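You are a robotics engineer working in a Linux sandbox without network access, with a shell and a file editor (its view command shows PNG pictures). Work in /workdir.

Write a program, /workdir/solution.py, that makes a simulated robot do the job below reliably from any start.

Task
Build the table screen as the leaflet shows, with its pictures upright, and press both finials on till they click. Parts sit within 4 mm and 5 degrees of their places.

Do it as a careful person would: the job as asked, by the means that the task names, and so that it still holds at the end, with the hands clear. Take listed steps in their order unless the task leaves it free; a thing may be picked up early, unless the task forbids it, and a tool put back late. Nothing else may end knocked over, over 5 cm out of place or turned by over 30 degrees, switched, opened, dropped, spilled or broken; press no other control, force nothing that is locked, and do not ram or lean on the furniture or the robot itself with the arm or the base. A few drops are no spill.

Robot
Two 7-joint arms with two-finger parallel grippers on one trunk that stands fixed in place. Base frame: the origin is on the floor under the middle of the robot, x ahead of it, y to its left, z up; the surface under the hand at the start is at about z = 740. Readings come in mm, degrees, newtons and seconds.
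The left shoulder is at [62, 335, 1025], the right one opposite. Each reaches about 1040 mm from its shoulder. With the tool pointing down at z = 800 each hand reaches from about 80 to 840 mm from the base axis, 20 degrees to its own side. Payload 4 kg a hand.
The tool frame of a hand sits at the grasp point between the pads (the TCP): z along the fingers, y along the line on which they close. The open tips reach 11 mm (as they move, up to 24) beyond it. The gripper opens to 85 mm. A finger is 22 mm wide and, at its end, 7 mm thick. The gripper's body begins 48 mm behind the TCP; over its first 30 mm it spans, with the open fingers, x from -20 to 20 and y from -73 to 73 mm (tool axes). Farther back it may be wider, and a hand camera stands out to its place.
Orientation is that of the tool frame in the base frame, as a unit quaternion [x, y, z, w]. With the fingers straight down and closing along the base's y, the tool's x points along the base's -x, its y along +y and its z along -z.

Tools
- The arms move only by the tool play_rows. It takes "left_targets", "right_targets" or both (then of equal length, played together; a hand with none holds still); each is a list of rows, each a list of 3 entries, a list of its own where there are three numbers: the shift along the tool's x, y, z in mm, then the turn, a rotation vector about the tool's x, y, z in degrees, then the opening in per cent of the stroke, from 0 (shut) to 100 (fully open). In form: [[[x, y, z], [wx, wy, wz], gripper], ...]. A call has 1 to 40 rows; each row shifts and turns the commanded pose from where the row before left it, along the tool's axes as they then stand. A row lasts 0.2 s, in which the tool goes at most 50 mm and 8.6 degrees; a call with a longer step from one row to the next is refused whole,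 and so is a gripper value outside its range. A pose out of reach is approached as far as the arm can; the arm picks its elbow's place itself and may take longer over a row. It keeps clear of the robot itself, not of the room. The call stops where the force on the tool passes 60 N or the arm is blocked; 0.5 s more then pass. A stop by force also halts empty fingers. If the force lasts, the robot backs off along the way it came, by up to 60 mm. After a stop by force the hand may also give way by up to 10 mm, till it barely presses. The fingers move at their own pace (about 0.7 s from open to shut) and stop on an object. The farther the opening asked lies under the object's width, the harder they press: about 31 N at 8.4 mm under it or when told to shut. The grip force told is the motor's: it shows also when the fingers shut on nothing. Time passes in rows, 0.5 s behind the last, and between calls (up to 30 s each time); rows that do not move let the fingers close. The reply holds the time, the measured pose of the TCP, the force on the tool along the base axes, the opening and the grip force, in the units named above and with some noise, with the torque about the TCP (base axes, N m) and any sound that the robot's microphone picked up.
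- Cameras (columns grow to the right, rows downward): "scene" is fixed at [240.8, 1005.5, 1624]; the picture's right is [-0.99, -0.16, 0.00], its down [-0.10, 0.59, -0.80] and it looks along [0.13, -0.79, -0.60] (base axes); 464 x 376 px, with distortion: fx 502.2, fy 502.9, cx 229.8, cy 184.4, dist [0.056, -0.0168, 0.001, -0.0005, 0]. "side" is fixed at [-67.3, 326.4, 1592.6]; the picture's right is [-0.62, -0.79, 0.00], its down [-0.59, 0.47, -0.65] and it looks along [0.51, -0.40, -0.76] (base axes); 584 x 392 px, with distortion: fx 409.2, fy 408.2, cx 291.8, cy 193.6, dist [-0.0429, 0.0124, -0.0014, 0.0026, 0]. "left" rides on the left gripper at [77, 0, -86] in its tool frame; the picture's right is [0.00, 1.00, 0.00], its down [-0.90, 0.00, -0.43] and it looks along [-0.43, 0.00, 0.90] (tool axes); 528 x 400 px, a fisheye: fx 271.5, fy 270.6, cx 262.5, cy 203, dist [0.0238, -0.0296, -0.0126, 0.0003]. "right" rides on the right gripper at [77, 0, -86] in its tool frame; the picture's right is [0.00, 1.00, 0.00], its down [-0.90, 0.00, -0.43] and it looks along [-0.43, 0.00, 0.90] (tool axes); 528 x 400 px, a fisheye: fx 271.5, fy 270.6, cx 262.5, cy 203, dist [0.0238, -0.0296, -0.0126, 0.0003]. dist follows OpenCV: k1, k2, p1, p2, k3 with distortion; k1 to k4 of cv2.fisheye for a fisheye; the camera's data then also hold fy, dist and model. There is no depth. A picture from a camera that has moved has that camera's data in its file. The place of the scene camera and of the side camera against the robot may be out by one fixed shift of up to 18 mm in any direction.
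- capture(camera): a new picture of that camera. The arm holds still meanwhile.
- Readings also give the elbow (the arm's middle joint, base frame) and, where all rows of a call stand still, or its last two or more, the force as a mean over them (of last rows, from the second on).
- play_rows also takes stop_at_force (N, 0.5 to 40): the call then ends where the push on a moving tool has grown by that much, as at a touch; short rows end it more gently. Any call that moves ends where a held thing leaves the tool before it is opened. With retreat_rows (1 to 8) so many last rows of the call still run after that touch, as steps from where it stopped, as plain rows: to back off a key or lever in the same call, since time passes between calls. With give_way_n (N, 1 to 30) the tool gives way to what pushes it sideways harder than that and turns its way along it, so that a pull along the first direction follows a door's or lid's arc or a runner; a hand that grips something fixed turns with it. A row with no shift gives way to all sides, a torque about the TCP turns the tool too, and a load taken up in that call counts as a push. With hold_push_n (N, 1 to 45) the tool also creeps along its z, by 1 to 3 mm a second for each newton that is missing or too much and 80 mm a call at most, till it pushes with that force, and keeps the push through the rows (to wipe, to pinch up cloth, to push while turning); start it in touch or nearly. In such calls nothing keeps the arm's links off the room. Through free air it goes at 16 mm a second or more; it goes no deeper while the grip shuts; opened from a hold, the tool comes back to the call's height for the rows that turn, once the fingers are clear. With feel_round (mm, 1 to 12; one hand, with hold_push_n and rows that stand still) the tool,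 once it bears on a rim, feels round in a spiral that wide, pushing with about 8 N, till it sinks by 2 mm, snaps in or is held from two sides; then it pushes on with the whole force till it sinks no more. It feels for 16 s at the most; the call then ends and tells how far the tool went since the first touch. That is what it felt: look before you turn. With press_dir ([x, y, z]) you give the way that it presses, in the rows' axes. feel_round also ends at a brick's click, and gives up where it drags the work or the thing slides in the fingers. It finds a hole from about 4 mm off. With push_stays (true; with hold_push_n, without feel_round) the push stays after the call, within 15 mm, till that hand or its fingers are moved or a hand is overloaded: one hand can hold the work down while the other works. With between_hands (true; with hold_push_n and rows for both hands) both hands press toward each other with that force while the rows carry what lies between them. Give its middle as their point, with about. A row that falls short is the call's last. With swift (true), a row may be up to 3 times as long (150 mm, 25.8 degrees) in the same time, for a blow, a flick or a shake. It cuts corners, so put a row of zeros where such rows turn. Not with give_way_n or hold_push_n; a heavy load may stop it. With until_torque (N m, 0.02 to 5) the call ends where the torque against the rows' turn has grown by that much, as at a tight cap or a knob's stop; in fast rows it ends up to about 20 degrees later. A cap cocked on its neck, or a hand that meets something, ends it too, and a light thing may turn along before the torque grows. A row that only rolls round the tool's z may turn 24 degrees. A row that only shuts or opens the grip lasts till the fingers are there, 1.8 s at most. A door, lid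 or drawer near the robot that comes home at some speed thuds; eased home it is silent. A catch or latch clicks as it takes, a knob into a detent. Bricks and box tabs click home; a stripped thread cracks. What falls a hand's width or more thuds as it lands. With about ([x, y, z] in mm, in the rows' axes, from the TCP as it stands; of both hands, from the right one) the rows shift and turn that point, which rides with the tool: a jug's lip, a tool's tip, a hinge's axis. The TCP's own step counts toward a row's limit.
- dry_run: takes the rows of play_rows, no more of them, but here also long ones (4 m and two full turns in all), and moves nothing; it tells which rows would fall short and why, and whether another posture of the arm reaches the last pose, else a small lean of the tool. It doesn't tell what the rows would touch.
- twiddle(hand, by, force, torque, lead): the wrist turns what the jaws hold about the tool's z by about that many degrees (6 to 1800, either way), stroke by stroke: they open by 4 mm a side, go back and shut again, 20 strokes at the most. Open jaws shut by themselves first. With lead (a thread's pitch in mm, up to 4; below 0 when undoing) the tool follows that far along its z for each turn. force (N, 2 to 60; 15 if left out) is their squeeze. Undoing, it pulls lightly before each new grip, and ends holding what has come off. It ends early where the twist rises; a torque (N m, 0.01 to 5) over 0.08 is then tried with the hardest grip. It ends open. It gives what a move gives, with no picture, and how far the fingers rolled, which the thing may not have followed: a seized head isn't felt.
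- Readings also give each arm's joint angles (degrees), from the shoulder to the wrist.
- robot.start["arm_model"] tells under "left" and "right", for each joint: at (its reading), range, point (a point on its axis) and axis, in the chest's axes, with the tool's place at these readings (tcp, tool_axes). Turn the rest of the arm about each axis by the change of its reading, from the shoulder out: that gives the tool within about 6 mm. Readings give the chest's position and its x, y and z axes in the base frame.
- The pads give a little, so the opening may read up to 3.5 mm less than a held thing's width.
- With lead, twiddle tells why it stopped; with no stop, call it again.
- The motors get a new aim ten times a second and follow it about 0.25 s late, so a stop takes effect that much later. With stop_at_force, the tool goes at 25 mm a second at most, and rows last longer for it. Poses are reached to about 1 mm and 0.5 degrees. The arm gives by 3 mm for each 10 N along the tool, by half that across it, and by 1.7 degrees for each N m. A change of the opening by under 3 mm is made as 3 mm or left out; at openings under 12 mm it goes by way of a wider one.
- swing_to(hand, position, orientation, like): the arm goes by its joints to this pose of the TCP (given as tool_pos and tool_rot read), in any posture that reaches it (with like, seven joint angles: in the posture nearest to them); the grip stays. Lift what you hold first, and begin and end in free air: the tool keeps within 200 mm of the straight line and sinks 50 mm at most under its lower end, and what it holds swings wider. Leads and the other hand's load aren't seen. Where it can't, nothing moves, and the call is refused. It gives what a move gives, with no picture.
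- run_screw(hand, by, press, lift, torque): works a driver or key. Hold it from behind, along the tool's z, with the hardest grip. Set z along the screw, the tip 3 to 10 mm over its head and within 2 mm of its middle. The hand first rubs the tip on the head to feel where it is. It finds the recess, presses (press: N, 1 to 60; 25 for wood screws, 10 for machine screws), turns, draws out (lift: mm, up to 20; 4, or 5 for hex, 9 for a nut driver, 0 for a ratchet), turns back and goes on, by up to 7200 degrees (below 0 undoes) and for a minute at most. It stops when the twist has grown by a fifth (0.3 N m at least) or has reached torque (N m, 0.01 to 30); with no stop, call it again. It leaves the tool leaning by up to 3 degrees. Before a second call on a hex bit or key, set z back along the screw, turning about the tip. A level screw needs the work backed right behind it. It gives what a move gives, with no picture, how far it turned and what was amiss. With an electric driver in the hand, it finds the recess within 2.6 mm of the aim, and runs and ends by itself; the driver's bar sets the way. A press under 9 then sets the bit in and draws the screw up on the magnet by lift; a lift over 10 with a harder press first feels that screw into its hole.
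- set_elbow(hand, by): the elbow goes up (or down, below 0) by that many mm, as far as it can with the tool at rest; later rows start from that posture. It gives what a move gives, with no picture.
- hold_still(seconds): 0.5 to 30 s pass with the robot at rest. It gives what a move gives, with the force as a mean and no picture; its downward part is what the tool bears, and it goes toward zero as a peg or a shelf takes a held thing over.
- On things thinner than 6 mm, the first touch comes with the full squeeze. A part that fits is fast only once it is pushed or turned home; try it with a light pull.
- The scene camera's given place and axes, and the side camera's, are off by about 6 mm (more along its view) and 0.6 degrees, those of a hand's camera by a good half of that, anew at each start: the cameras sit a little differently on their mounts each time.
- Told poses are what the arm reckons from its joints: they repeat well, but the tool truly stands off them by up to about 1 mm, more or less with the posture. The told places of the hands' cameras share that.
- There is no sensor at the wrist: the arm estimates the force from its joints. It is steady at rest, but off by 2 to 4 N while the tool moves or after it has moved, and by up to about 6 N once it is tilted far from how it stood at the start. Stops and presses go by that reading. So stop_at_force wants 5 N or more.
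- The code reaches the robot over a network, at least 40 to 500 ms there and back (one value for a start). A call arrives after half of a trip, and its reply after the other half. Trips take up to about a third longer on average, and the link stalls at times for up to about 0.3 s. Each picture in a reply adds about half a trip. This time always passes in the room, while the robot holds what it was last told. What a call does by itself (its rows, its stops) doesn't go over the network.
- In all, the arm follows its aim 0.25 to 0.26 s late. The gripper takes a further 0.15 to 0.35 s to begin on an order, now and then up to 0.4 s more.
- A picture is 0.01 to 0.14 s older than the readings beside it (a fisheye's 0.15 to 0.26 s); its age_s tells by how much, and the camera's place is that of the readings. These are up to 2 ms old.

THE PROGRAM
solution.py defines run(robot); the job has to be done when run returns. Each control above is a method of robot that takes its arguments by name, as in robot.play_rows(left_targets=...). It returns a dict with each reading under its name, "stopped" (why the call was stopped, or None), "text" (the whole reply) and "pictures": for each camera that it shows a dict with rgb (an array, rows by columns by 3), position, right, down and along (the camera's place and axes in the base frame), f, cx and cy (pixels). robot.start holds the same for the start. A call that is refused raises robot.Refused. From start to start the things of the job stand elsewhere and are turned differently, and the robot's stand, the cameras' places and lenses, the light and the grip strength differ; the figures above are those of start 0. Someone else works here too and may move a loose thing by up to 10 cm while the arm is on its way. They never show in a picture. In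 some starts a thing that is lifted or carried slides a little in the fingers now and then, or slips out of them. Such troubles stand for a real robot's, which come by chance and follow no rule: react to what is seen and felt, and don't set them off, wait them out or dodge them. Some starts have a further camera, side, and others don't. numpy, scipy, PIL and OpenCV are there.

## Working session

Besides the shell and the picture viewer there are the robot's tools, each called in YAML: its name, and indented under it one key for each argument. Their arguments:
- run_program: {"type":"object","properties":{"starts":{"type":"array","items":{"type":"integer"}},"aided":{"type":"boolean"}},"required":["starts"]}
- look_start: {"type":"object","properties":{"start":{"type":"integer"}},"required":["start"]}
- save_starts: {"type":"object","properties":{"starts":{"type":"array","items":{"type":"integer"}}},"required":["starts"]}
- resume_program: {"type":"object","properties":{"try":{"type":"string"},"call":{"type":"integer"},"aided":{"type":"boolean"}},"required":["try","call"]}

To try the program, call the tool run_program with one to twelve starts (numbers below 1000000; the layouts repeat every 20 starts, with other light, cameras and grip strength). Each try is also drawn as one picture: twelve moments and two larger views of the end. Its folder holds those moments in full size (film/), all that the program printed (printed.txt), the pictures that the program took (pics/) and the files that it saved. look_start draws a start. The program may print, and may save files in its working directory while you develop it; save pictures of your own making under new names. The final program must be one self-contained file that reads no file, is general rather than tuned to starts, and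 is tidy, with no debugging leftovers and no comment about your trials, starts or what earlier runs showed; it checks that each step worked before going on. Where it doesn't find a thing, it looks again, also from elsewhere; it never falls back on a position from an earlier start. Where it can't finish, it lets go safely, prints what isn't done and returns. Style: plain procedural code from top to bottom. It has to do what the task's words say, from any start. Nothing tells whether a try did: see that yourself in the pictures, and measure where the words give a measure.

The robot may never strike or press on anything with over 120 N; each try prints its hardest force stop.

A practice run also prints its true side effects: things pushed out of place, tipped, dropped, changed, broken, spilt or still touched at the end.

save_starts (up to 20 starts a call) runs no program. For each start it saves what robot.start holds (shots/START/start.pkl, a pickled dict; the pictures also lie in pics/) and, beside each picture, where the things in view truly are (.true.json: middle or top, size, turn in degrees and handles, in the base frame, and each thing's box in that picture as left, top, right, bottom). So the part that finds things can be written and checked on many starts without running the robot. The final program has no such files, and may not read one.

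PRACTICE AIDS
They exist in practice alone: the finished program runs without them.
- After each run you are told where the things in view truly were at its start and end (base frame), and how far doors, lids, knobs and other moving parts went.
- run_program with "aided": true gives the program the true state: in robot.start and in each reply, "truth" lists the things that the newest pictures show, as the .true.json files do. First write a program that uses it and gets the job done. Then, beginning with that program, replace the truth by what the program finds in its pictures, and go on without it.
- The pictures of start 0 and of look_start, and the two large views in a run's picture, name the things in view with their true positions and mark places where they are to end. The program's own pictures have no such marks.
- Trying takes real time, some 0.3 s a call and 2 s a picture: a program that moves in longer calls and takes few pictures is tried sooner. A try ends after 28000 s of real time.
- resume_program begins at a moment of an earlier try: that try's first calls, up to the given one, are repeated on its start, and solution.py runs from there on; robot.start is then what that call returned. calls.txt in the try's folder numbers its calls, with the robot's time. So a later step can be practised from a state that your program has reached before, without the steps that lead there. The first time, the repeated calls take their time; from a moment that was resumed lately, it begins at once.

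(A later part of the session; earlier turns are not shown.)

View /workdir/v/a.png

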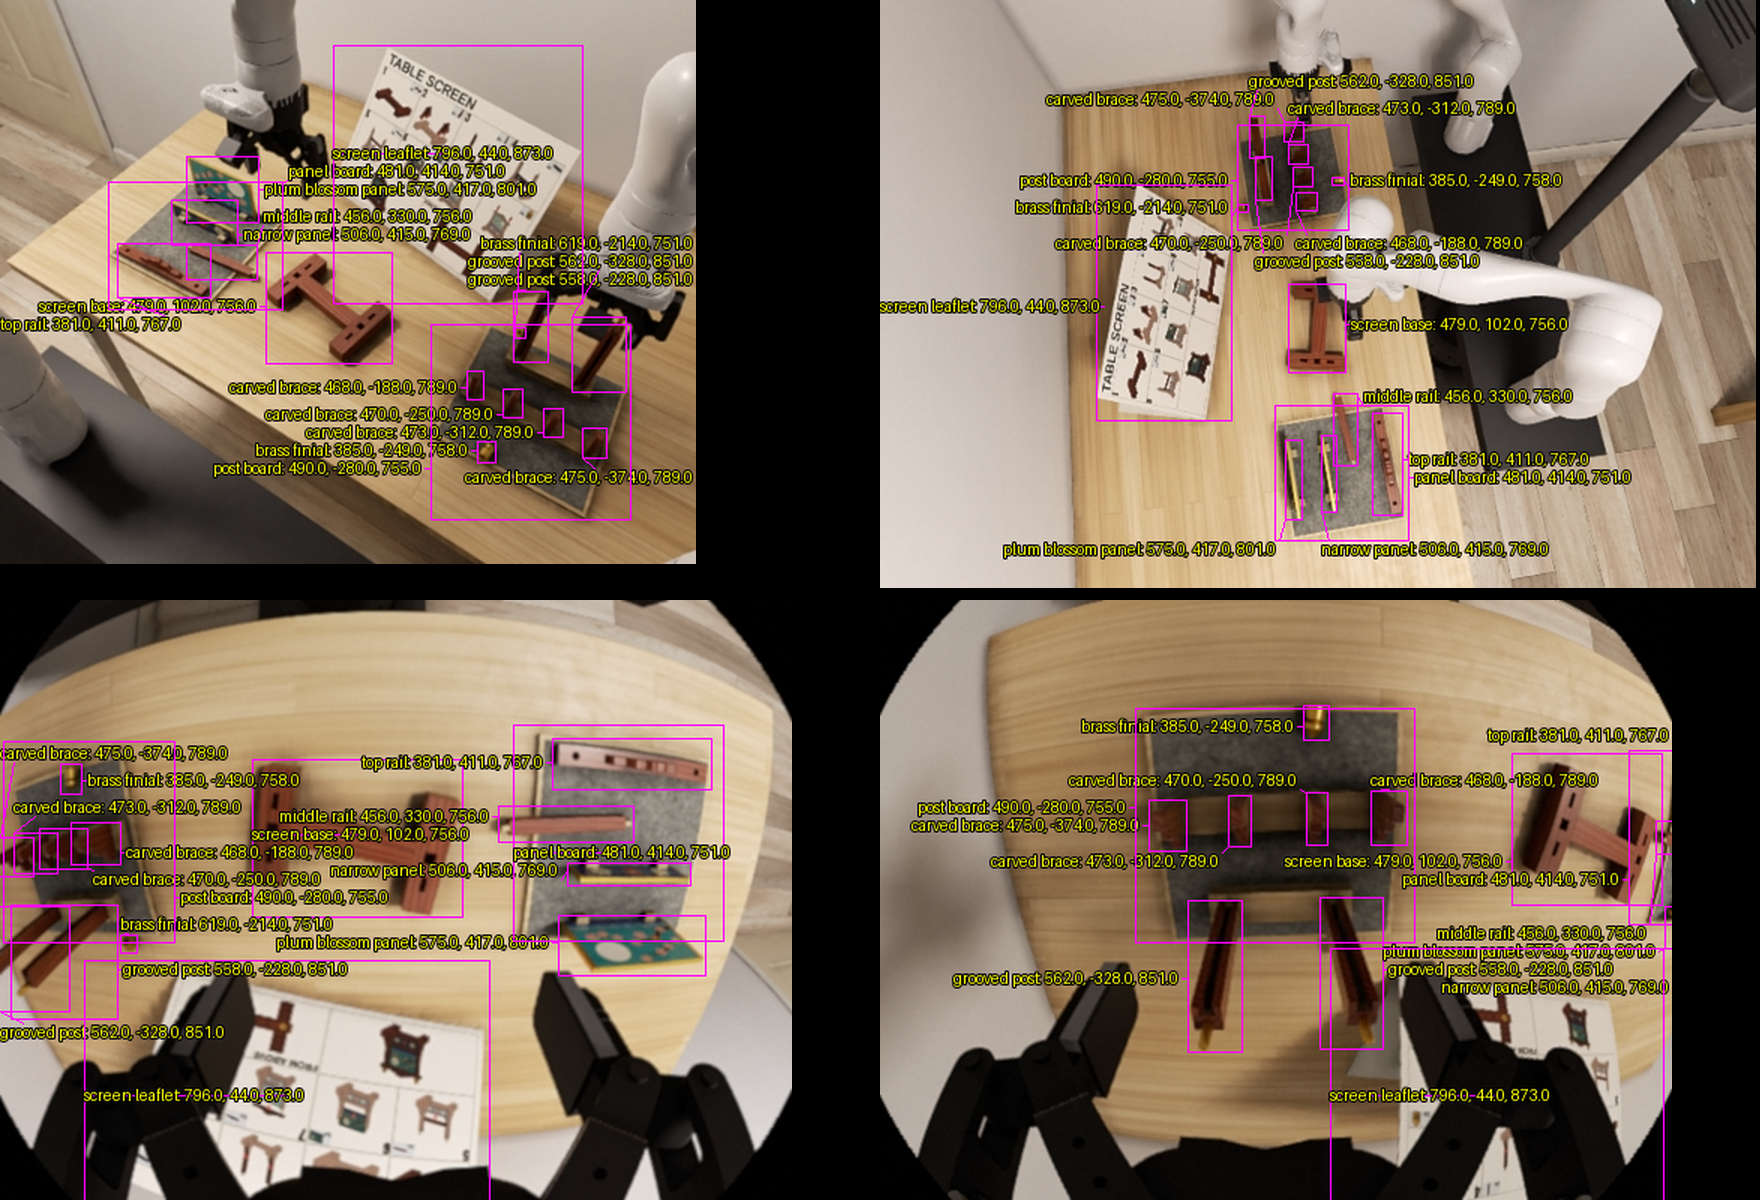

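```bash
cd /workdir; cat > tools/lib0.py <<'E'
import numpy as np, pickle, time
from scipy.spatial.transform import Rotation as Rot
S={}
def note(r):
    S['r']=r
    return r
def pose(h):
    r=S['r']; return np.array(r[h+'_tool_pos'],float), Rot.from_quat(r[h+'_tool_rot']).as_matrix()
def rows_to(p0,R0,p1,R1,g,step=45,ang=8):
    rv=Rot.from_matrix(R0.T@R1).as_rotvec()
    n=int(max(1,np.ceil(np.linalg.norm(p1-p0)/step),np.ceil(np.degrees(np.linalg.norm(rv))/ang)))
    rows=[];R=R0
    for i in range(n):
        rows.append([list(map(float,R.T@(p1-p0)/n)),list(map(float,np.degrees(rv)/n)),float(g)])
        R=R@Rot.from_rotvec(rv/n).as_matrix()
    return rows
def move(robot,h,p,R,g=100,**k):
    p0,R0=pose(h)
    rows=rows_to(p0,R0,np.array(p,float),R,g,k.pop('step',45))
    for i in range(0,len(rows),40):
        r=note(robot.play_rows(**{h+'_targets':rows[i:i+40]},**k))
    p1,R1=pose(h)
    print(h,'move',np.round(p,1),'err',np.round(p1-p,1),np.round(np.degrees(Rot.from_matrix(R1@R.T).as_rotvec()),1),r['stopped'],r[h+'_joint angles'],r[h+'_ft_force'],'t',r['time_s'],list(r.get('pictures',{})))
    return r
DOWN=np.array([[-1.,0,0],[0,1,0],[0,0,-1]])
def Rz(a): return Rot.from_euler('z',a,degrees=True).as_matrix()
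def Ry(a): return Rot.from_euler('y',a,degrees=True).as_matrix()
def Rx(a): return Rot.from_euler('x',a,degrees=True).as_matrix()
CAM=np.array([77,0,-86.]); AL=np.array([-0.431,0,0.902])
def look(robot,h,target,dist,R,name):
    p=np.array(target,float)-R@(CAM+AL*dist)
    move(robot,h,p,R)
    r=note(robot.capture(camera=h))
    pickle.dump(r,open(name+'.pkl','wb'))
    return r
E
cat tools/lib0.py > solution.py; cat >> solution.py <<'E'
def run(robot):
    note(robot.start)
    print([a for a in dir(robot) if not a.startswith('__')])
    th=robot.start['truth']; print(th)
    c=np.array([776,-10,873.]); yaw=19
    R=Rz(yaw)@Ry(-25)@DOWN
    r=look(robot,'left',c,330,R,'leaf_all')
    print(r['text'])
    u=Rz(yaw)@np.array([0,1.,0]); v=Rz(yaw)@np.array([193,0,265.]); v/=np.linalg.norm(v)
    for j,b in enumerate([85,-10,-100]):
        for i,a in enumerate([150,50,-50,-150]):
            look(robot,'left',c+u*a+v*b,200,R,f'leaf_{j}{i}')
E
```

```text
(no output)
```

run_program:
  starts: [0]
  aided: true

```text
start 0: the program crashed; ended at 2 s after 2 calls; force stops 0; side effects: none; picture: runs/003_start0/film.png
truly, at the start (base frame, mm): screen base middle [389.0, -7.0, 756.0], turned -127.0 degrees; carved brace middle [415.0, -182.0, 789.0], turned -90.0 degrees; carved brace middle [414.0, -244.0, 789.0], turned -90.0 degrees; carved brace middle [414.0, -306.0, 789.0], turned -90.0 degrees; carved brace middle [414.0, -368.0, 789.0], turned -90.0 degrees; grooved post middle [503.0, -225.0, 851.0], turned 180.0 degrees; grooved post middle [502.0, -325.0, 851.0], turned 180.0 degrees; narrow panel middle [466.0, 300.0, 769.0], turned -91.0 degrees; middle rail middle [406.0, 301.0, 756.0], turned -91.0 degrees; plum blossom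 panel middle [536.0, 298.0, 801.0], turned -91.0 degrees; top rail middle [336.0, 278.0, 767.0], turned 69.0 degrees; brass finial middle [340.0, -290.0, 758.0], turned 74.0 degrees; brass finial middle [539.0, -268.0, 758.0], turned -62.0 degrees; post board middle [433.0, -275.0, 755.0], turned -90.0 degrees; screen leaflet middle [776.0, -10.0, 873.0], turned -71.0 degrees
truly, at the end (base frame, mm): screen base middle [389.0, -7.0, 756.0], turned -127.0 degrees; carved brace middle [415.0, -182.0, 789.0], turned -90.0 degrees; carved brace middle [414.0, -244.0, 789.0], turned -90.0 degrees; carved brace middle [414.0, -306.0, 789.0], turned -90.0 degrees; carved brace middle [414.0, -368.0, 789.0], turned -90.0 degrees; grooved post middle [503.0, -225.0, 851.0], turned 180.0 degrees; grooved post middle [502.0, -325.0, 851.0], turned 180.0 degrees; narrow panel middle [466.0, 300.0, 769.0], turned -91.0 degrees; middle rail middle [406.0, 301.0, 756.0], turned -91.0 degrees; plum blossom panel middle [536.0, 298.0, 801.0], turned -91.0 degrees; top rail middle [336.0, 278.0, 767.0], turned 69.0 degrees; brass finial middle [340.0, -290.0, 758.0], turned 74.0 degrees; brass finial middle [539.0, -268.0, 758.0], turned -62.0 degrees; screen leaflet middle [776.0, -10.0, 873.0], turned -71.0 degrees; post board middle [433.0, -275.0, 755.0], turned -90.0 degrees
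, {'name': 'carved brace', 'centre': [414.0, -368.0, 789.0], 'size': [10.0, 45.0, 77.0], 'yaw': -90.0, 'tilt': 0, 'foot_top_z': [751.0, 828.0]}, {'name': 'grooved post', 'centre': [503.0, -225.0, 851.0], 'size': [20.0, 20.0, 203.0], 'yaw': 180.0, 'tilt': 0, 'foot_top_z': [750.0, 953.0]}, {'name': 'grooved post', 'centre': [502.0, -325.0, 851.0], 'size': [20.0, 20.0, 203.0], 'yaw': 180.0, 'tilt': 0, 'foot_top_z': [750.0, 953.0]}, {'name': 'narrow panel', 'centre': [466.0, 300.0, 769.0], 'size': [152.0, 6.0, 40.0], 'yaw': -91.0, 'tilt': 0, 'foot_top_z': [749.0, 789.0]}, {'name': 'middle rail', 'centre': [406.0, 301.0, 756.0], 'size': [152.0, 17.0, 14.0], 'yaw': -91.0, 'tilt': 0, 'foot_top_z': [749.0, 763.0]}, {'name': 'plum blossom panel', 'centre': [536.0, 298.0, 801.0], 'size': [152.0, 6.0, 104.0], 'yaw': -91.0, 'tilt': 0, 'foot_top_z': [749.0, 853.0]}, {'name': 'top rail', 'centre': [336.0, 278.0, 767.0], 'size': [206.0, 22.0, 36.0], 'yaw': 69.0, 'tilt': 0, 'foot_top_z': [749.0, 785.0]}, {'name': 'brass finial', 'centre': [340.0, -290.0, 758.0], 'size': [18.0, 18.0, 29.0], 'yaw': 74.0, 'tilt': 90, 'foot_top_z': [749.0, 767.0]}, {'name': 'brass finial', 'centre': [539.0, -268.0, 758.0], 'size': [18.0, 18.0, 29.0], 'yaw': -62.0, 'tilt': 90, 'foot_top_z': [749.0, 767.0]}, {'name': 'post board', 'centre': [433.0, -275.0, 755.0], 'size': [240.0, 240.0, 30.0], 'yaw': -90.0, 'tilt': 0, 'foot_top_z': [740.0, 770.0]}, {'name': 'screen leaflet', 'centre': [776.0, -10.0, 873.0], 'size': [420.0, 193.0, 265.0], 'yaw': -71.0, 'tilt': 0, 'foot_top_z': [740.0, 1005.0]}]
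left move [ 635.5  -58.4 1037.3] err [-0.4 -0.3 -0.8] [ 0.1  0.2 -0.1] None [44.1, 47.6, 1.5, 40.7, 21.1, 80.3, 116.5] [1.3, -1.3, -0.4] t 1.5 []
taken
Traceback (most recent call last):
  File "solution.py", line 47, in run
    look(robot,'left',c+u*a+v*b,200,R,f'leaf_{j}{i}')
    ~~~~^^^^^^^^^^^^^^^^^^^^^^^^^^^^^^^^^^^^^^^^^^^^^
  File "solution.py", line 32, in look
    move(robot,h,p,R)
    ~~~~^^^^^^^^^^^^^
  File "solution.py", line 18, in move
    p0,R0=pose(h)
          ~~~~^^^
  File "solution.py", line 8, in pose
    r=S['r']; return np.array(r[h+'_tool_pos'],float), Rot.from_quat(r[h+'_tool_rot']).as_matrix()
                              ~^^^^^^^^^^^^^^^
KeyError: 'left_tool_pos'
```

```bash
cd /workdir; ls runs/003_start0 runs/003_start0/*/; head -c 400 runs/003_start0/printed.txt; echo; python3 -c "
import pickle
r=pickle.load(open('runs/003_start0/leaf_all.pkl','rb')); print(r.keys())"
sed -i 's/r=note(robot.capture(camera=h))/r=robot.capture(camera=h); r["pose"]=pose(h)/' tools/lib0.py
cat tools/lib0.py > solution.py; cat >> solution.py <<'E'
def run(robot):
    note(robot.start)
    c=np.array([776,-10,873.]); yaw=19
    R=Rz(yaw)@Ry(-25)@DOWN
    r=look(robot,'left',c,330,R,'leaf_all')
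    u=Rz(yaw)@np.array([0,1.,0]); v=Rz(yaw)@np.array([193,0,265.]); v/=np.linalg.norm(v)
    for j,b in enumerate([85,-10,-100]):
        for i,a in enumerate([150,50,-50,-150]):
            look(robot,'left',c+u*a+v*b,190,R,f'leaf_{j}{i}')
E
```

```text
runs/003_start0:
calls.txt
film
film.png
leaf_all.pkl
pics
printed.txt
solution.py

runs/003_start0/film/:
00_0s.png
01_0s.png
02_0s.png
03_0s.png
04_0s.png
05_0s.png
06_2s.png
07_2s.png
08_2s.png
09_2s.png
10_2s.png
11_2s.png

runs/003_start0/pics/:
000_left.json
000_left.png
000_right.json
000_right.png
000_scene.json
000_scene.png
000_side.json
000_side.png
002_left.json
002_left.png
['Refused', '_answer', '_n', 'start']
[{'name': 'screen base', 'centre': [389.0, -7.0, 756.0], 'size': [192.0, 124.0, 33.0], 'yaw': -127.0, 'tilt': 0, 'foot_top_z': [740.0, 773.0]}, {'name': 'carved brace', 'centre': [415.0, -182.0, 789.0], 'size': [10.0, 45.0, 77.0], 'yaw': -90.0, 'tilt': 0, 'foot_top_z': [751.0, 828.0]}, {'name': 'carved brace', 'centre': [414.0, -244.0, 789.0], 'size': [10.0, 4
dict_keys(['stopped', 'text', 'taken', 'truth', 'pictures'])
```

View /workdir/runs/003_start0/film.png

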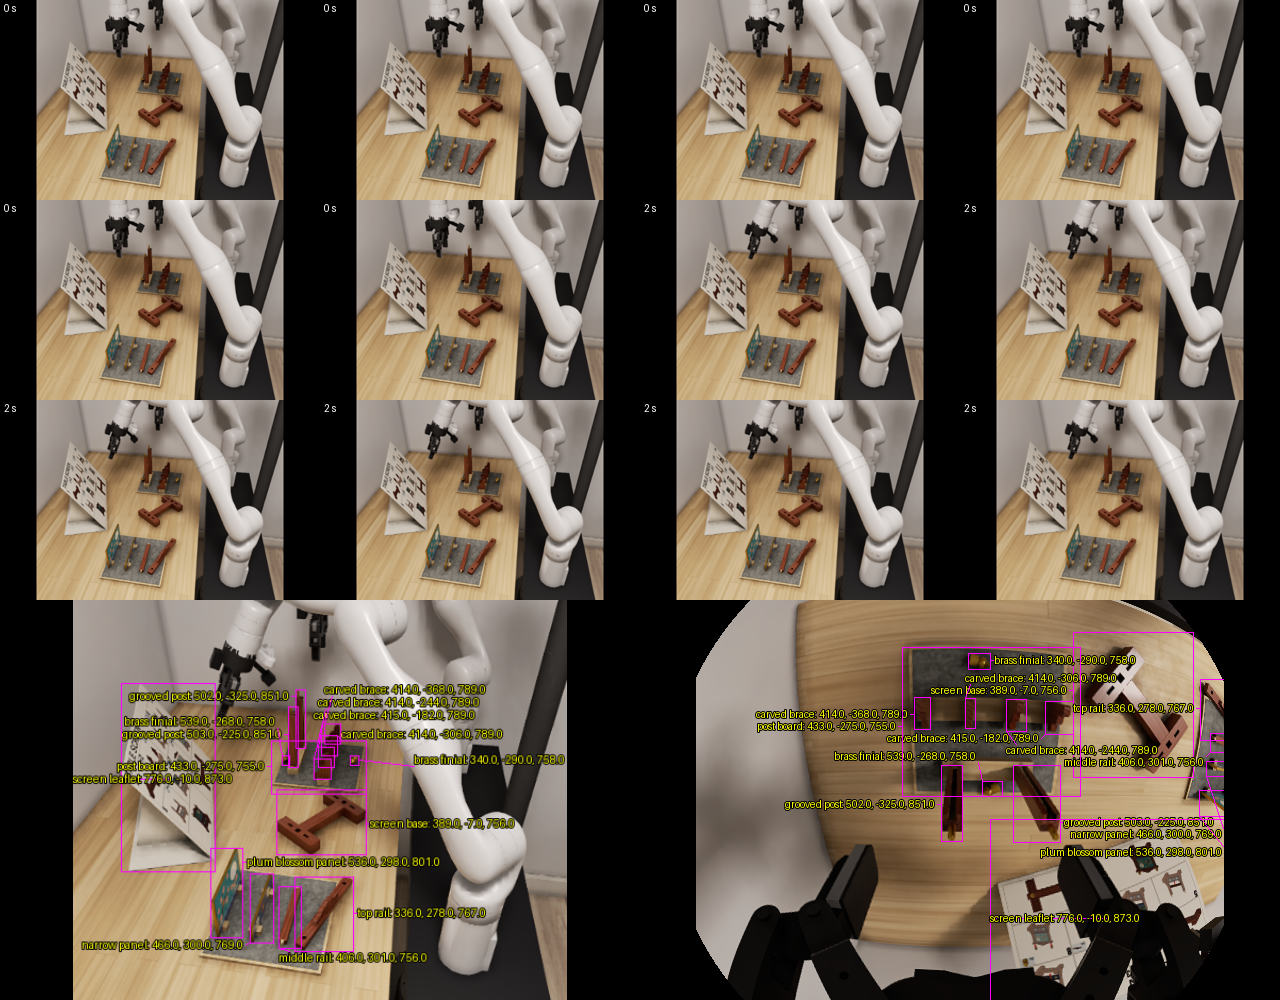

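run_program:
  starts: [0]
  aided: true

```text
start 0: the program ran to its end; ended at 27 s after 26 calls; force stops 0; side effects: none; picture: runs/004_start0/film.png
truly, at the start (base frame, mm): screen base middle [389.0, -7.0, 756.0], turned -127.0 degrees; carved brace middle [415.0, -182.0, 789.0], turned -90.0 degrees; carved brace middle [414.0, -244.0, 789.0], turned -90.0 degrees; carved brace middle [414.0, -306.0, 789.0], turned -90.0 degrees; carved brace middle [414.0, -368.0, 789.0], turned -90.0 degrees; grooved post middle [503.0, -225.0, 851.0], turned 180.0 degrees; grooved post middle [502.0, -325.0, 851.0], turned 180.0 degrees; narrow panel middle [466.0, 300.0, 769.0], turned -91.0 degrees; middle rail middle [406.0, 301.0, 756.0], turned -91.0 degrees; plum blossom panel middle [536.0, 298.0, 801.0], turned -91.0 degrees; top rail middle [336.0, 278.0, 767.0], turned 69.0 degrees; brass finial middle [340.0, -290.0, 758.0], turned 74.0 degrees; brass finial middle [539.0, -268.0, 758.0], turned -62.0 degrees; post board middle [433.0, -275.0, 755.0], turned -90.0 degrees; screen leaflet middle [776.0, -10.0, 873.0], turned -71.0 degrees
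truly, at the end (base frame, mm): screen base middle [389.0, -7.0, 756.0], turned -127.0 degrees; carved brace middle [415.0, -182.0, 789.0], turned -90.0 degrees; carved brace middle [414.0, -244.0, 789.0], turned -90.0 degrees; carved brace middle [414.0, -306.0, 789.0], turned -90.0 degrees; carved brace middle [414.0, -368.0, 789.0], turned -90.0 degrees; grooved post middle [503.0, -225.0, 851.0], turned 180.0 degrees; grooved post middle [502.0, -325.0, 851.0], turned 180.0 degrees; narrow panel middle [466.0, 300.0, 769.0], turned -91.0 degrees; middle rail middle [406.0, 301.0, 756.0], turned -91.0 degrees; plum blossom panel middle [536.0, 298.0, 801.0], turned -91.0 degrees; top rail middle [336.0, 278.0, 767.0], turned 69.0 degrees; brass finial middle [340.0, -290.0, 758.0], turned 74.0 degrees; brass finial middle [539.0, -268.0, 758.0], turned -62.0 degrees; screen leaflet middle [776.0, -10.0, 873.0], turned -71.0 degrees; post board middle [433.0, -275.0, 755.0], turned -90.0 degrees
left move [ 635.5  -58.4 1037.3] err [0.4 0.7 1.1] [ 0.4 -0.1  0.2] None [44.1, 47.7, 1.7, 40.3, 21.3, 80.7, 116.3] [0.3, -0.7, -0.4] t 1.4 []
left move [ 736.2  134.9 1017. ] err [-0.2 -2.3 -2.8] [-0.2  0.  -0.1] None [22.6, 43.5, -1.7, 53.0, 19.4, 65.7, 132.2] [0.0, -1.7, 0.0] t 3.9 []
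left move [ 768.7   40.4 1017. ] err [0.5 1.3 0.9] [-0.2  0.   0.1] None [29.1, 59.9, -1.1, 18.5, 19.3, 84.6, 132.5] [-0.1, -1.6, -0.4] t 6.0 []
left move [ 801.3  -54.2 1017. ] err [-28.1  80.5   0.3] [-0.2 -0.2 -0.2] None [30.3, 67.2, 1.0, 2.2, 17.5, 93.2, 134.7] [1.4, 0.1, 0.0] t 7.5 []
left move [ 833.8 -148.7 1017. ] err [-60.3 172.1  -0.9] [-0.2 -0.3 -0.2] None [30.5, 67.8, 1.1, 1.1, 17.5, 93.6, 134.7] [0.7, -0.3, -0.1] t 9.4 []
left move [683.3 116.7 940.2] err [-0.6  0.3  1.1] [-0.2 -0.3 -0.2] None [27.6, 39.9, 1.3, 73.7, 22.0, 50.0, 122.6] [1.7, -1.3, -0.6] t 11.7 []
left move [715.8  22.2 940.2] err [ 1.4  1.  -0.1] [ 0.1  0.3 -0.1] None [33.2, 52.0, 0.4, 49.5, 21.2, 64.5, 121.2] [0.3, -0.5, -0.6] t 13.8 []
left move [748.4 -72.4 940.2] err [-4.9  9.8 -0.8] [-0.1 -0.1  0.1] None [37.8, 74.1, 0.8, 1.1, 19.9, 90.3, 125.9] [0.5, -0.4, 1.5] t 16.3 []
left move [ 781.  -166.9  940.2] err [-37.  102.9  -1.3] [-0.2 -0.2  0. ] None [37.8, 74.2, 0.9, 1.1, 19.8, 90.1, 125.8] [0.2, -0.3, 1.0] t 17.7 []
left move [633.2  99.5 867.5] err [-0.3 -0.9 -1. ] [-0.1 -0.1  0.1] None [33.5, 41.3, 3.9, 86.8, 26.9, 38.4, 110.7] [1.4, -0.8, 0.5] t 21.1 []
left move [665.7   4.9 867.5] err [0.7 1.7 0.6] [-0.2 -0.2  0. ] None [37.8, 50.6, 1.6, 66.5, 25.1, 51.0, 110.1] [0.2, -0.8, 0.2] t 23.2 []
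left move [698.3 -89.6 867.5] err [-0.6  0.2 -0.4] [0.3 0.2 0.1] None [41.9, 65.6, 0.1, 33.7, 23.1, 69.9, 113.2] [0.3, -0.4, 0.0] t 24.5 []
left move [ 730.9 -184.2  867.5] err [-21.2  57.8  -1.3] [ 0.1 -0.  -0.1] None [43.5, 79.2, 1.7, 2.8, 20.5, 86.0, 118.6] [1.0, -0.8, 0.8] t 26.9 []
```

```bash
cd /workdir; cat > tools/mont.py <<'E'
import sys,pickle,numpy as np
from PIL import Image, ImageDraw
def load(f):
    if f.endswith('.pkl'):
        r=pickle.load(open(f,'rb')); return Image.fromarray(list(r['pictures'].values())[0]['rgb'])
    return Image.open(f).convert('RGB')
def mont(files,cols,scale,out='v/a.png',rot=0,crop=None):
    ims=[load(f) for f in files]
    if crop: ims=[m.crop(crop) for m in ims]
    if rot: ims=[m.rotate(rot,expand=True) for m in ims]
    ims=[m.resize((int(m.width*scale),int(m.height*scale)),Image.LANCZOS) for m in ims]
    w=max(m.width for m in ims);h=max(m.height for m in ims)
    W=Image.new('RGB',(w*cols,h*((len(ims)+cols-1)//cols)))
    for i,m in enumerate(ims):
        ImageDraw.Draw(m).text((3,3),files[i].split('/')[-1],fill=(0,255,255))
        W.paste(m,((i%cols)*w,(i//cols)*h))
    W.save(out)
if __name__=='__main__':
    import argparse
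    a=argparse.ArgumentParser(); a.add_argument('f',nargs='+'); a.add_argument('-c',type=int,default=2); a.add_argument('-s',type=float,default=1.5); a.add_argument('-r',type=int,default=0); a.add_argument('-o',default='v/a.png'); a.add_argument('-k',type=int,nargs=4)
    x=a.parse_args(); mont(x.f,x.c,x.s,x.o,x.r,x.k)
E
d=runs/004_start0; python3 tools/mont.py $d/leaf_00.pkl $d/leaf_02.pkl $d/leaf_10.pkl $d/leaf_12.pkl -r 180 -s 1.9 -k 50 0 480 300; python3 tools/mont.py $d/leaf_20.pkl $d/leaf_22.pkl $d/leaf_13.pkl $d/leaf_all.pkl -r 180 -s 1.9 -k 50 0 480 300 -o v/b.png
```

```text
(no output)
```

View /workdir/v/a.png

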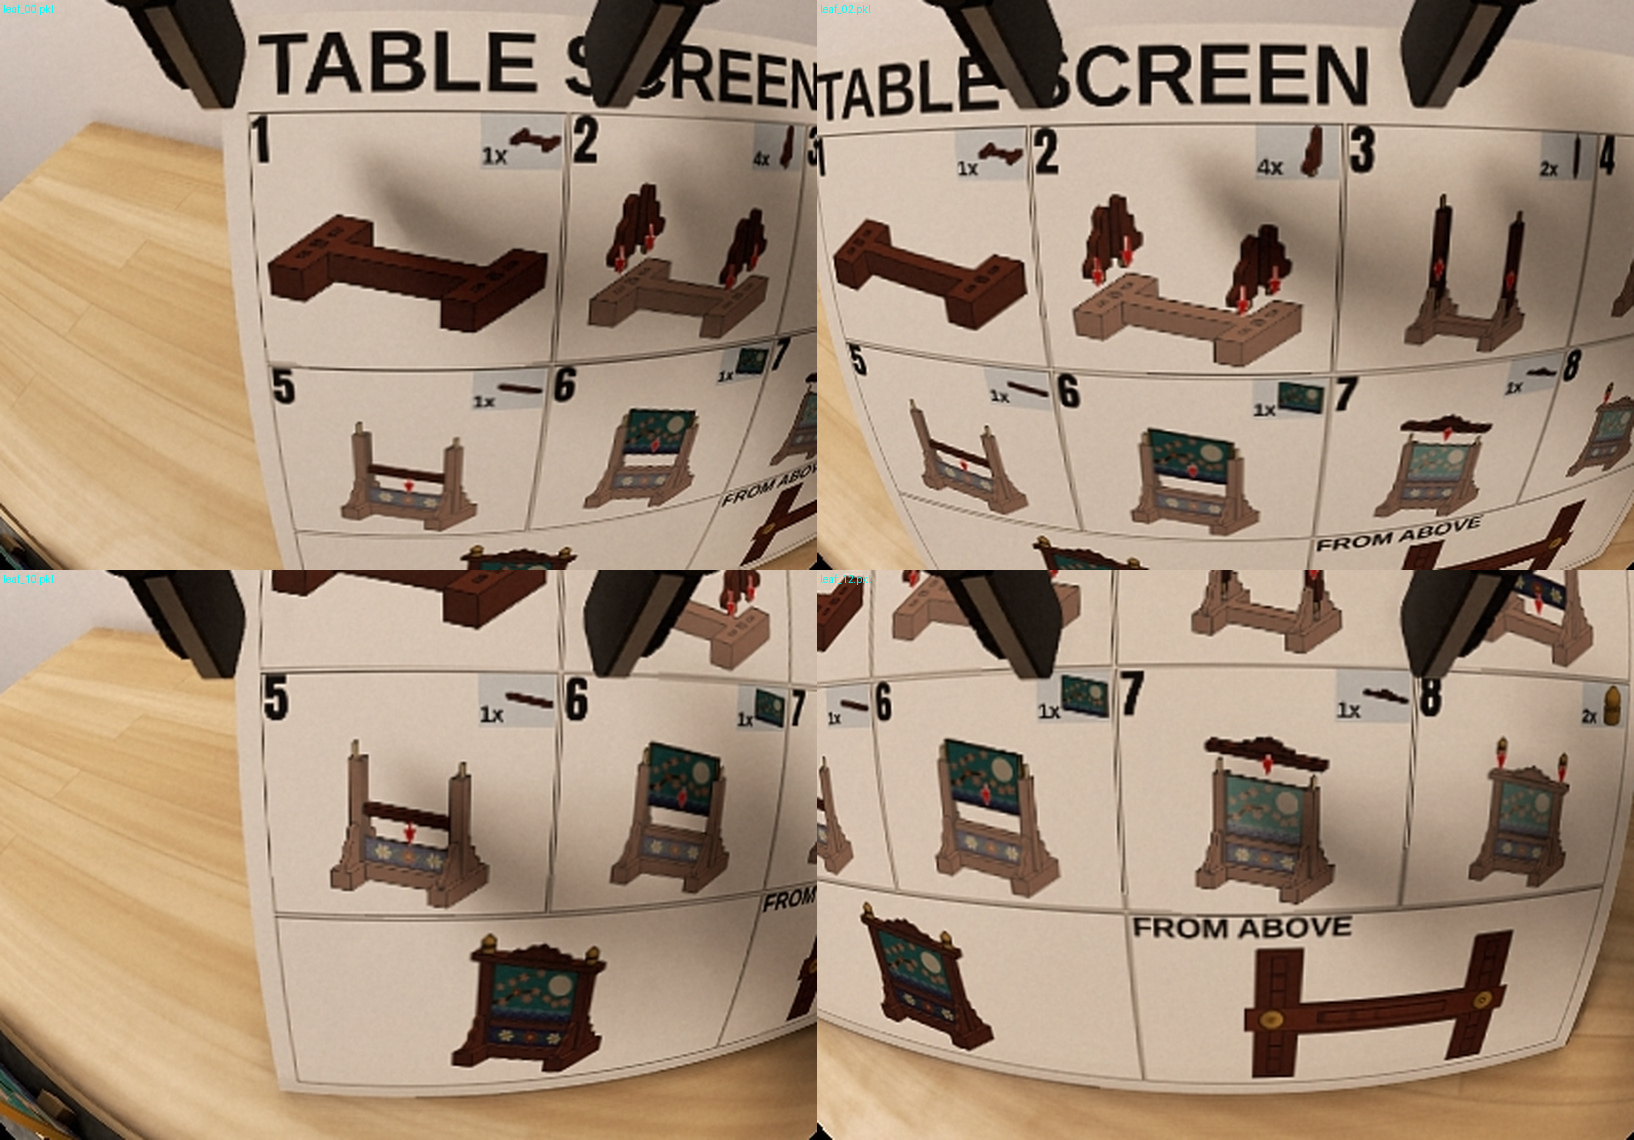

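View /workdir/v/b.png

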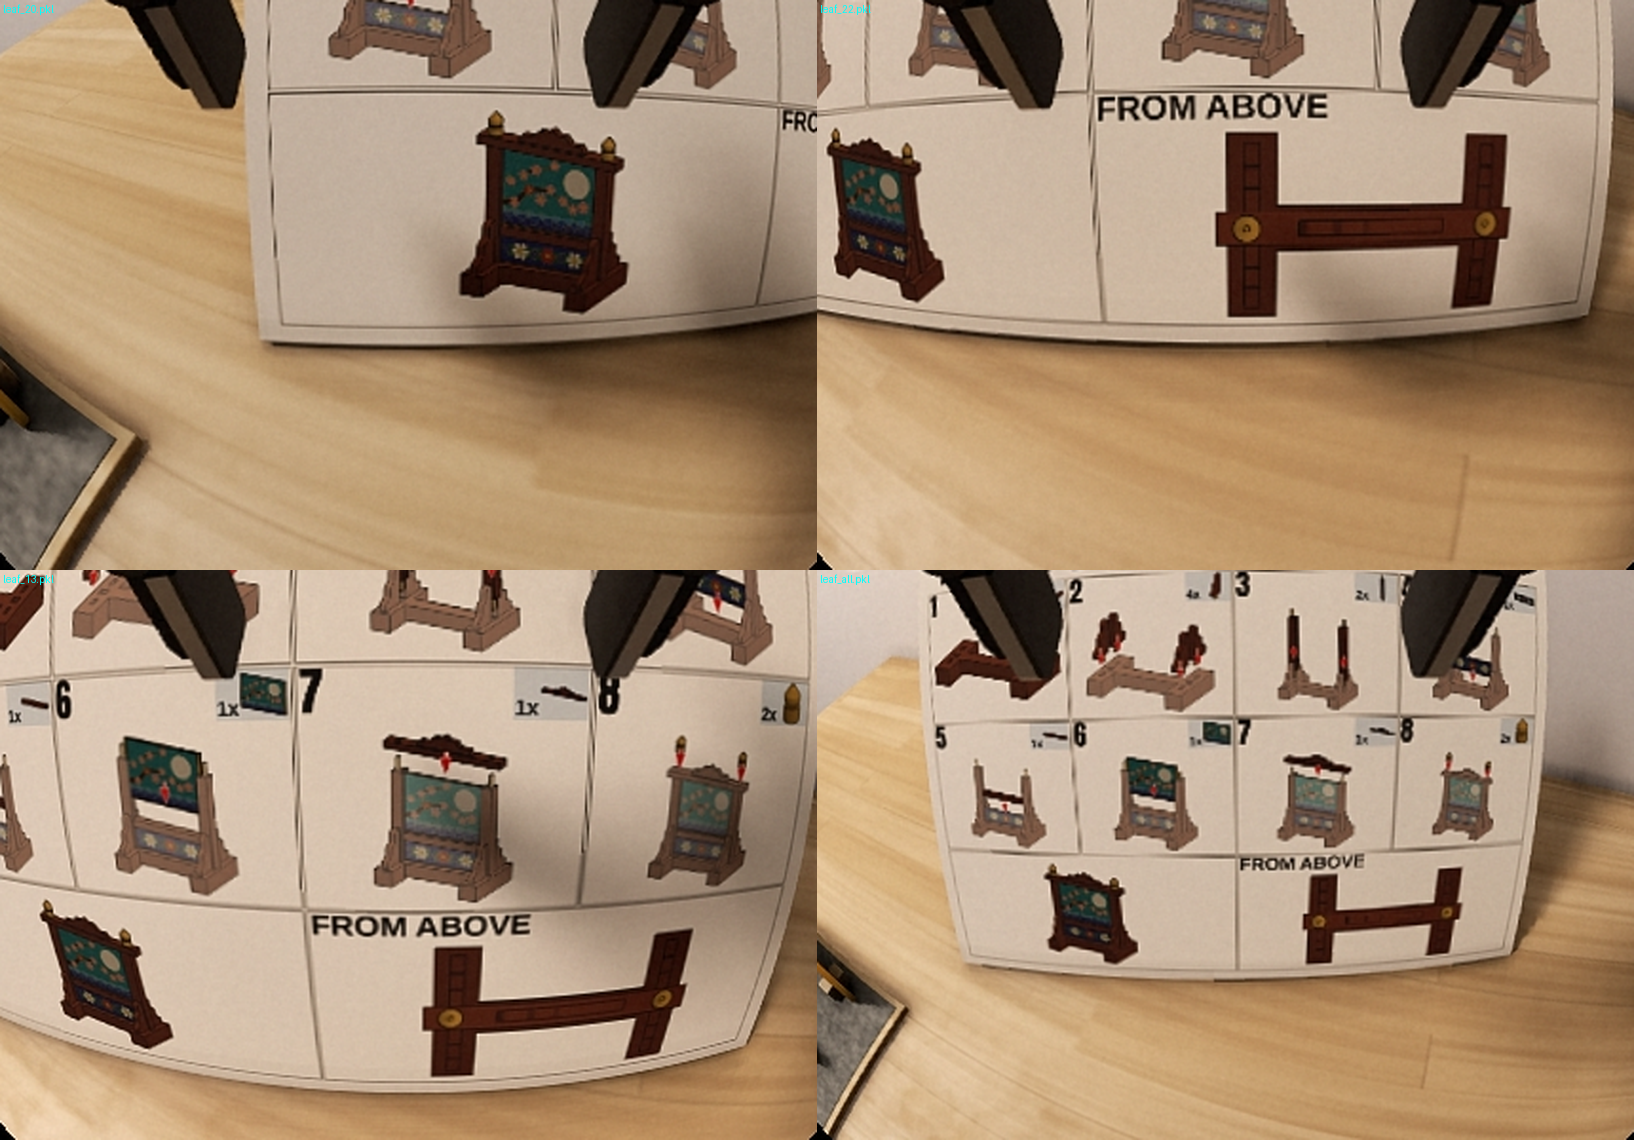

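```bash
cd /workdir; sed -i "s/^    print(h,'move'/    if np.linalg.norm(p1-p)>5 or r['stopped']: print(h,'move'/" tools/lib0.py
cat tools/lib0.py > solution.py; cat >> solution.py <<'E'
def run(robot):
    note(robot.start)
    # base
    b=np.array([389,-7,773.]); ax=Rz(53)@np.array([1.,0,0])
    n=0
    for yaw,tilt,t,d in [(-37,-25,b,260),(-37,-25,b+80*ax,150),(-37,-25,b-80*ax,150),(-37,0,b,220),(53,-25,b+80*ax,150),(53,0,b+80*ax,170),(53,-60,b+80*ax,200),(-37,-60,b,230)]:
        R=Rz(yaw)@Ry(tilt+(50 if tilt==-25 else 0))@DOWN if tilt!=-60 else Rz(yaw)@Ry(-25)@DOWN
        look(robot,'left',t,d,R,f'base_{n}'); n+=1
    move(robot,'left',[420,250,1000],DOWN)
    n=0
    for yaw,tilt,t,d in [(0,25,[430,298,760],300),(0,0,[406,301,760],190),(0,-25,[466,300,770],210),(0,-30,[536,298,810],210),(0,25,[336,278,770],190),(0,-30,[336,278,770],200),(0,25,[336+28,278+75,770],150),(0,25,[406,301+70,760],160),
                         (-70,-20,[406,370,760],190),(-70,-20,[480,370,780],220),(0,48,[466,300,780],260),(0,48,[536,300,800],260),(0,25,[536,300,850],160)]:
        R=Rz(yaw)@Ry(tilt)@DOWN
        p,R0=pose('left'); move(robot,'left',[p[0],p[1],max(p[2],930)],R0)
        q=np.array(t,float)-R@(CAM+AL*d); move(robot,'left',[q[0],q[1],max(q[2],930)],R)
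        look(robot,'left',t,d,R,f'pan_{n}'); n+=1
    move(robot,'left',[420,350,1050],DOWN)
    n=0
    for yaw,tilt,t,d in [(0,25,[414,-275,800],280),(0,25,[502,-225,940],140),(0,0,[502,-225,940],160),(0,-30,[502,-275,880],260),(0,-30,[414,-244,800],200),(0,25,[340,-290,758],150),(0,0,[340,-290,758],150),
                         (-80,-30,[414,-182,800],180),(-80,-45,[414,-182,790],200),(-80,-45,[502,-225,900],200),(-80,-45,[502,-225,790],220),(0,25,[414,-182,820],140)]:
        R=Rz(yaw)@Ry(tilt)@DOWN
        p,R0=pose('right'); move(robot,'right',[p[0],p[1],max(p[2],1010)],R0)
        q=np.array(t,float)-R@(CAM+AL*d); move(robot,'right',[q[0],q[1],max(q[2],1010)],R)
        look(robot,'right',t,d,R,f'post_{n}'); n+=1
E
python3 - <<'E'
import sys; sys.path.insert(0,'/workdir/tools')
from lib0 import *
for t in (25,0,-25):
    R=Ry(t)@DOWN; print(t,(R@AL).round(2),(R[:,2]).round(2), (-R@(CAM+AL*150)).round())
E
```

```text
25 [ 0.01  0.   -1.  ] [-0.42  0.   -0.91] [32.  0. 39.]
0 [ 0.43  0.   -0.9 ] [ 0.  0. -1.] [12.  0. 49.]
-25 [ 0.77  0.   -0.64] [ 0.42  0.   -0.91] [-10.   0.  50.]
```

run_program:
  starts: [0]
  aided: true

```text
start 0: the program ran to its end; ended at 122 s after 118 calls; force stops 0; side effects: sc post0 is still touched; picture: runs/005_start0/film.png
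truly, at the start (base frame, mm): screen base middle [389.0, -7.0, 756.0], turned -127.0 degrees; carved brace middle [415.0, -182.0, 789.0], turned -90.0 degrees; carved brace middle [414.0, -244.0, 789.0], turned -90.0 degrees; carved brace middle [414.0, -306.0, 789.0], turned -90.0 degrees; carved brace middle [414.0, -368.0, 789.0], turned -90.0 degrees; grooved post middle [503.0, -225.0, 851.0], turned 180.0 degrees; grooved post middle [502.0, -325.0, 851.0], turned 180.0 degrees; narrow panel middle [466.0, 300.0, 769.0], turned -91.0 degrees; middle rail middle [406.0, 301.0, 756.0], turned -91.0 degrees; plum blossom panel middle [536.0, 298.0, 801.0], turned -91.0 degrees; top rail middle [336.0, 278.0, 767.0], turned 69.0 degrees; brass finial middle [340.0, -290.0, 758.0], turned 74.0 degrees; brass finial middle [539.0, -268.0, 758.0], turned -62.0 degrees; post board middle [433.0, -275.0, 755.0], turned -90.0 degrees; screen leaflet middle [776.0, -10.0, 873.0], turned -71.0 degrees
truly, at the end (base frame, mm): screen base middle [389.0, -7.0, 756.0], turned -127.0 degrees; carved brace middle [415.0, -182.0, 789.0], turned -90.0 degrees; carved brace middle [414.0, -244.0, 789.0], turned -90.0 degrees; carved brace middle [414.0, -306.0, 789.0], turned -90.0 degrees; carved brace middle [414.0, -368.0, 789.0], turned -90.0 degrees; grooved post middle [505.0, -225.0, 852.0], turned 180.0 degrees; grooved post middle [502.0, -325.0, 851.0], turned 180.0 degrees; narrow panel middle [466.0, 300.0, 769.0], turned -91.0 degrees; middle rail middle [406.0, 301.0, 756.0], turned -91.0 degrees; plum blossom panel middle [536.0, 298.0, 801.0], turned -91.0 degrees; top rail middle [336.0, 278.0, 767.0], turned 69.0 degrees; brass finial middle [340.0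, -290.0, 758.0], turned -10.0 degrees; brass finial middle [539.0, -268.0, 758.0], turned 23.0 degrees; post board middle [433.0, -275.0, 755.0], turned -90.0 degrees; panel board middle [441.0, 300.0, 751.0], turned -91.0 degrees; screen leaflet middle [776.0, -10.0, 873.0], turned -71.0 degrees
left move [280.8 278.  930. ] err [14.5  0.   0.9] [-0.1  9.4  0.1] None [-20.7, -15.0, -31.3, 145.0, -8.5, 27.8, 175.6] [2.4, -1.3, -1.1] t 42.1 []
left move [280.8 278.  847.2] err [14.7 -0.1 83.7] [-0.1  9.5  0.1] None [-20.7, -14.9, -31.3, 145.0, -8.5, 27.8, 175.6] [2.4, -1.3, -1.1] t 42.9 []
left move [394.4 401.8 930. ] err [ 3.  -4.3  0. ] [2.3 3.3 6.7] None [-55.6, 93.4, -138.0, 115.4, 67.4, 117.5, 175.2] [0.9, -1.1, 0.2] t 57.2 []
left move [394.4 401.8 838.6] err [ 1.1 -5.5 81. ] [2.5 3.4 6.1] None [-55.7, 94.7, -137.3, 116.6, 68.1, 117.2, 175.6] [0.0, -0.7, 1.0] t 58.0 []
left move [461.1 421.9 930. ] err [-64.5 -26.1   0.5] [2.5 2.8 6.2] None [-55.6, 93.2, -137.9, 115.9, 67.3, 117.1, 175.4] [-0.6, -1.2, -1.4] t 59.6 []
left move [461.1 421.9 879.6] err [-64.6 -26.4  49.7] [2.5 2.8 6.2] None [-55.6, 93.3, -137.8, 116.0, 67.4, 117.1, 175.5] [-0.3, -1.4, -1.9] t 60.4 []
left move [552.9 300.  930. ] err [-24.7  14.3  -0.4] [-5.9 -8.6 -8.7] None [-7.9, 62.0, -31.8, 44.4, 20.1, 117.6, 175.4] [-1.3, -1.0, -0.9] t 64.5 []
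left move [552.9 300.  905.4] err [-24.6  13.5  22.2] [-5.4 -8.5 -8.2] None [-7.7, 62.2, -31.7, 44.3, 20.0, 117.5, 174.7] [-0.4, -0.5, -0.5] t 65.3 []
left move [622.9 300.  930. ] err [-93.6  13.   -0.4] [-5.3 -8.5 -7.7] None [-7.2, 61.9, -29.9, 43.8, 18.7, 117.6, 175.1] [-1.5, -1.6, -0.6] t 66.9 []
left move [622.9 300.  925.4] err [-93.7  13.    3.9] [-5.3 -8.5 -7.7] None [-7.2, 61.9, -29.9, 43.9, 18.7, 117.6, 175.1] [-1.5, -1.5, -0.7] t 67.7 []
right move [ 358.8 -244.   877.2] err [ 1.6  0.3 40.3] [-0.3  0.5  0.1] None [-50.5, 10.2, -86.8, 144.8, 73.6, 27.6, 80.7] [1.1, 0.5, -1.2] t 89.3 []
right move [ 372.  -290.   797.5] err [  0.8   2.5 134.7] [-1.2 -0.6  0.6] stopped in row 4 (right hand): the arm was blocked (upper arm on something outside); the commanded pose is now the measured one [-35.0, 50.8, -75.9, 97.9, 33.2, 90.7, 130.6] [-0.9, 0.3, -0.9] t 94.9 []
```

```bash
cd /workdir; d=runs/005_start0; python3 tools/mont.py $d/base_{0,1,2,3,4,5,6,7}.pkl -r 180 -s 1.3 -c 3 -k 50 0 480 330; python3 tools/mont.py $d/post_{0,1,2,3,4,5,6,7,8,9,10,11}.pkl -r 180 -s 1.1 -c 4 -k 50 0 480 350 -o v/b.png;  python3 tools/mont.py $d/pan_{0,1,2,3,4,5,6,7,8,10,11,12}.pkl -r 180 -s 1.1 -c 4 -k 50 0 480 350 -o v/c.png
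```

```text
(no output)
```

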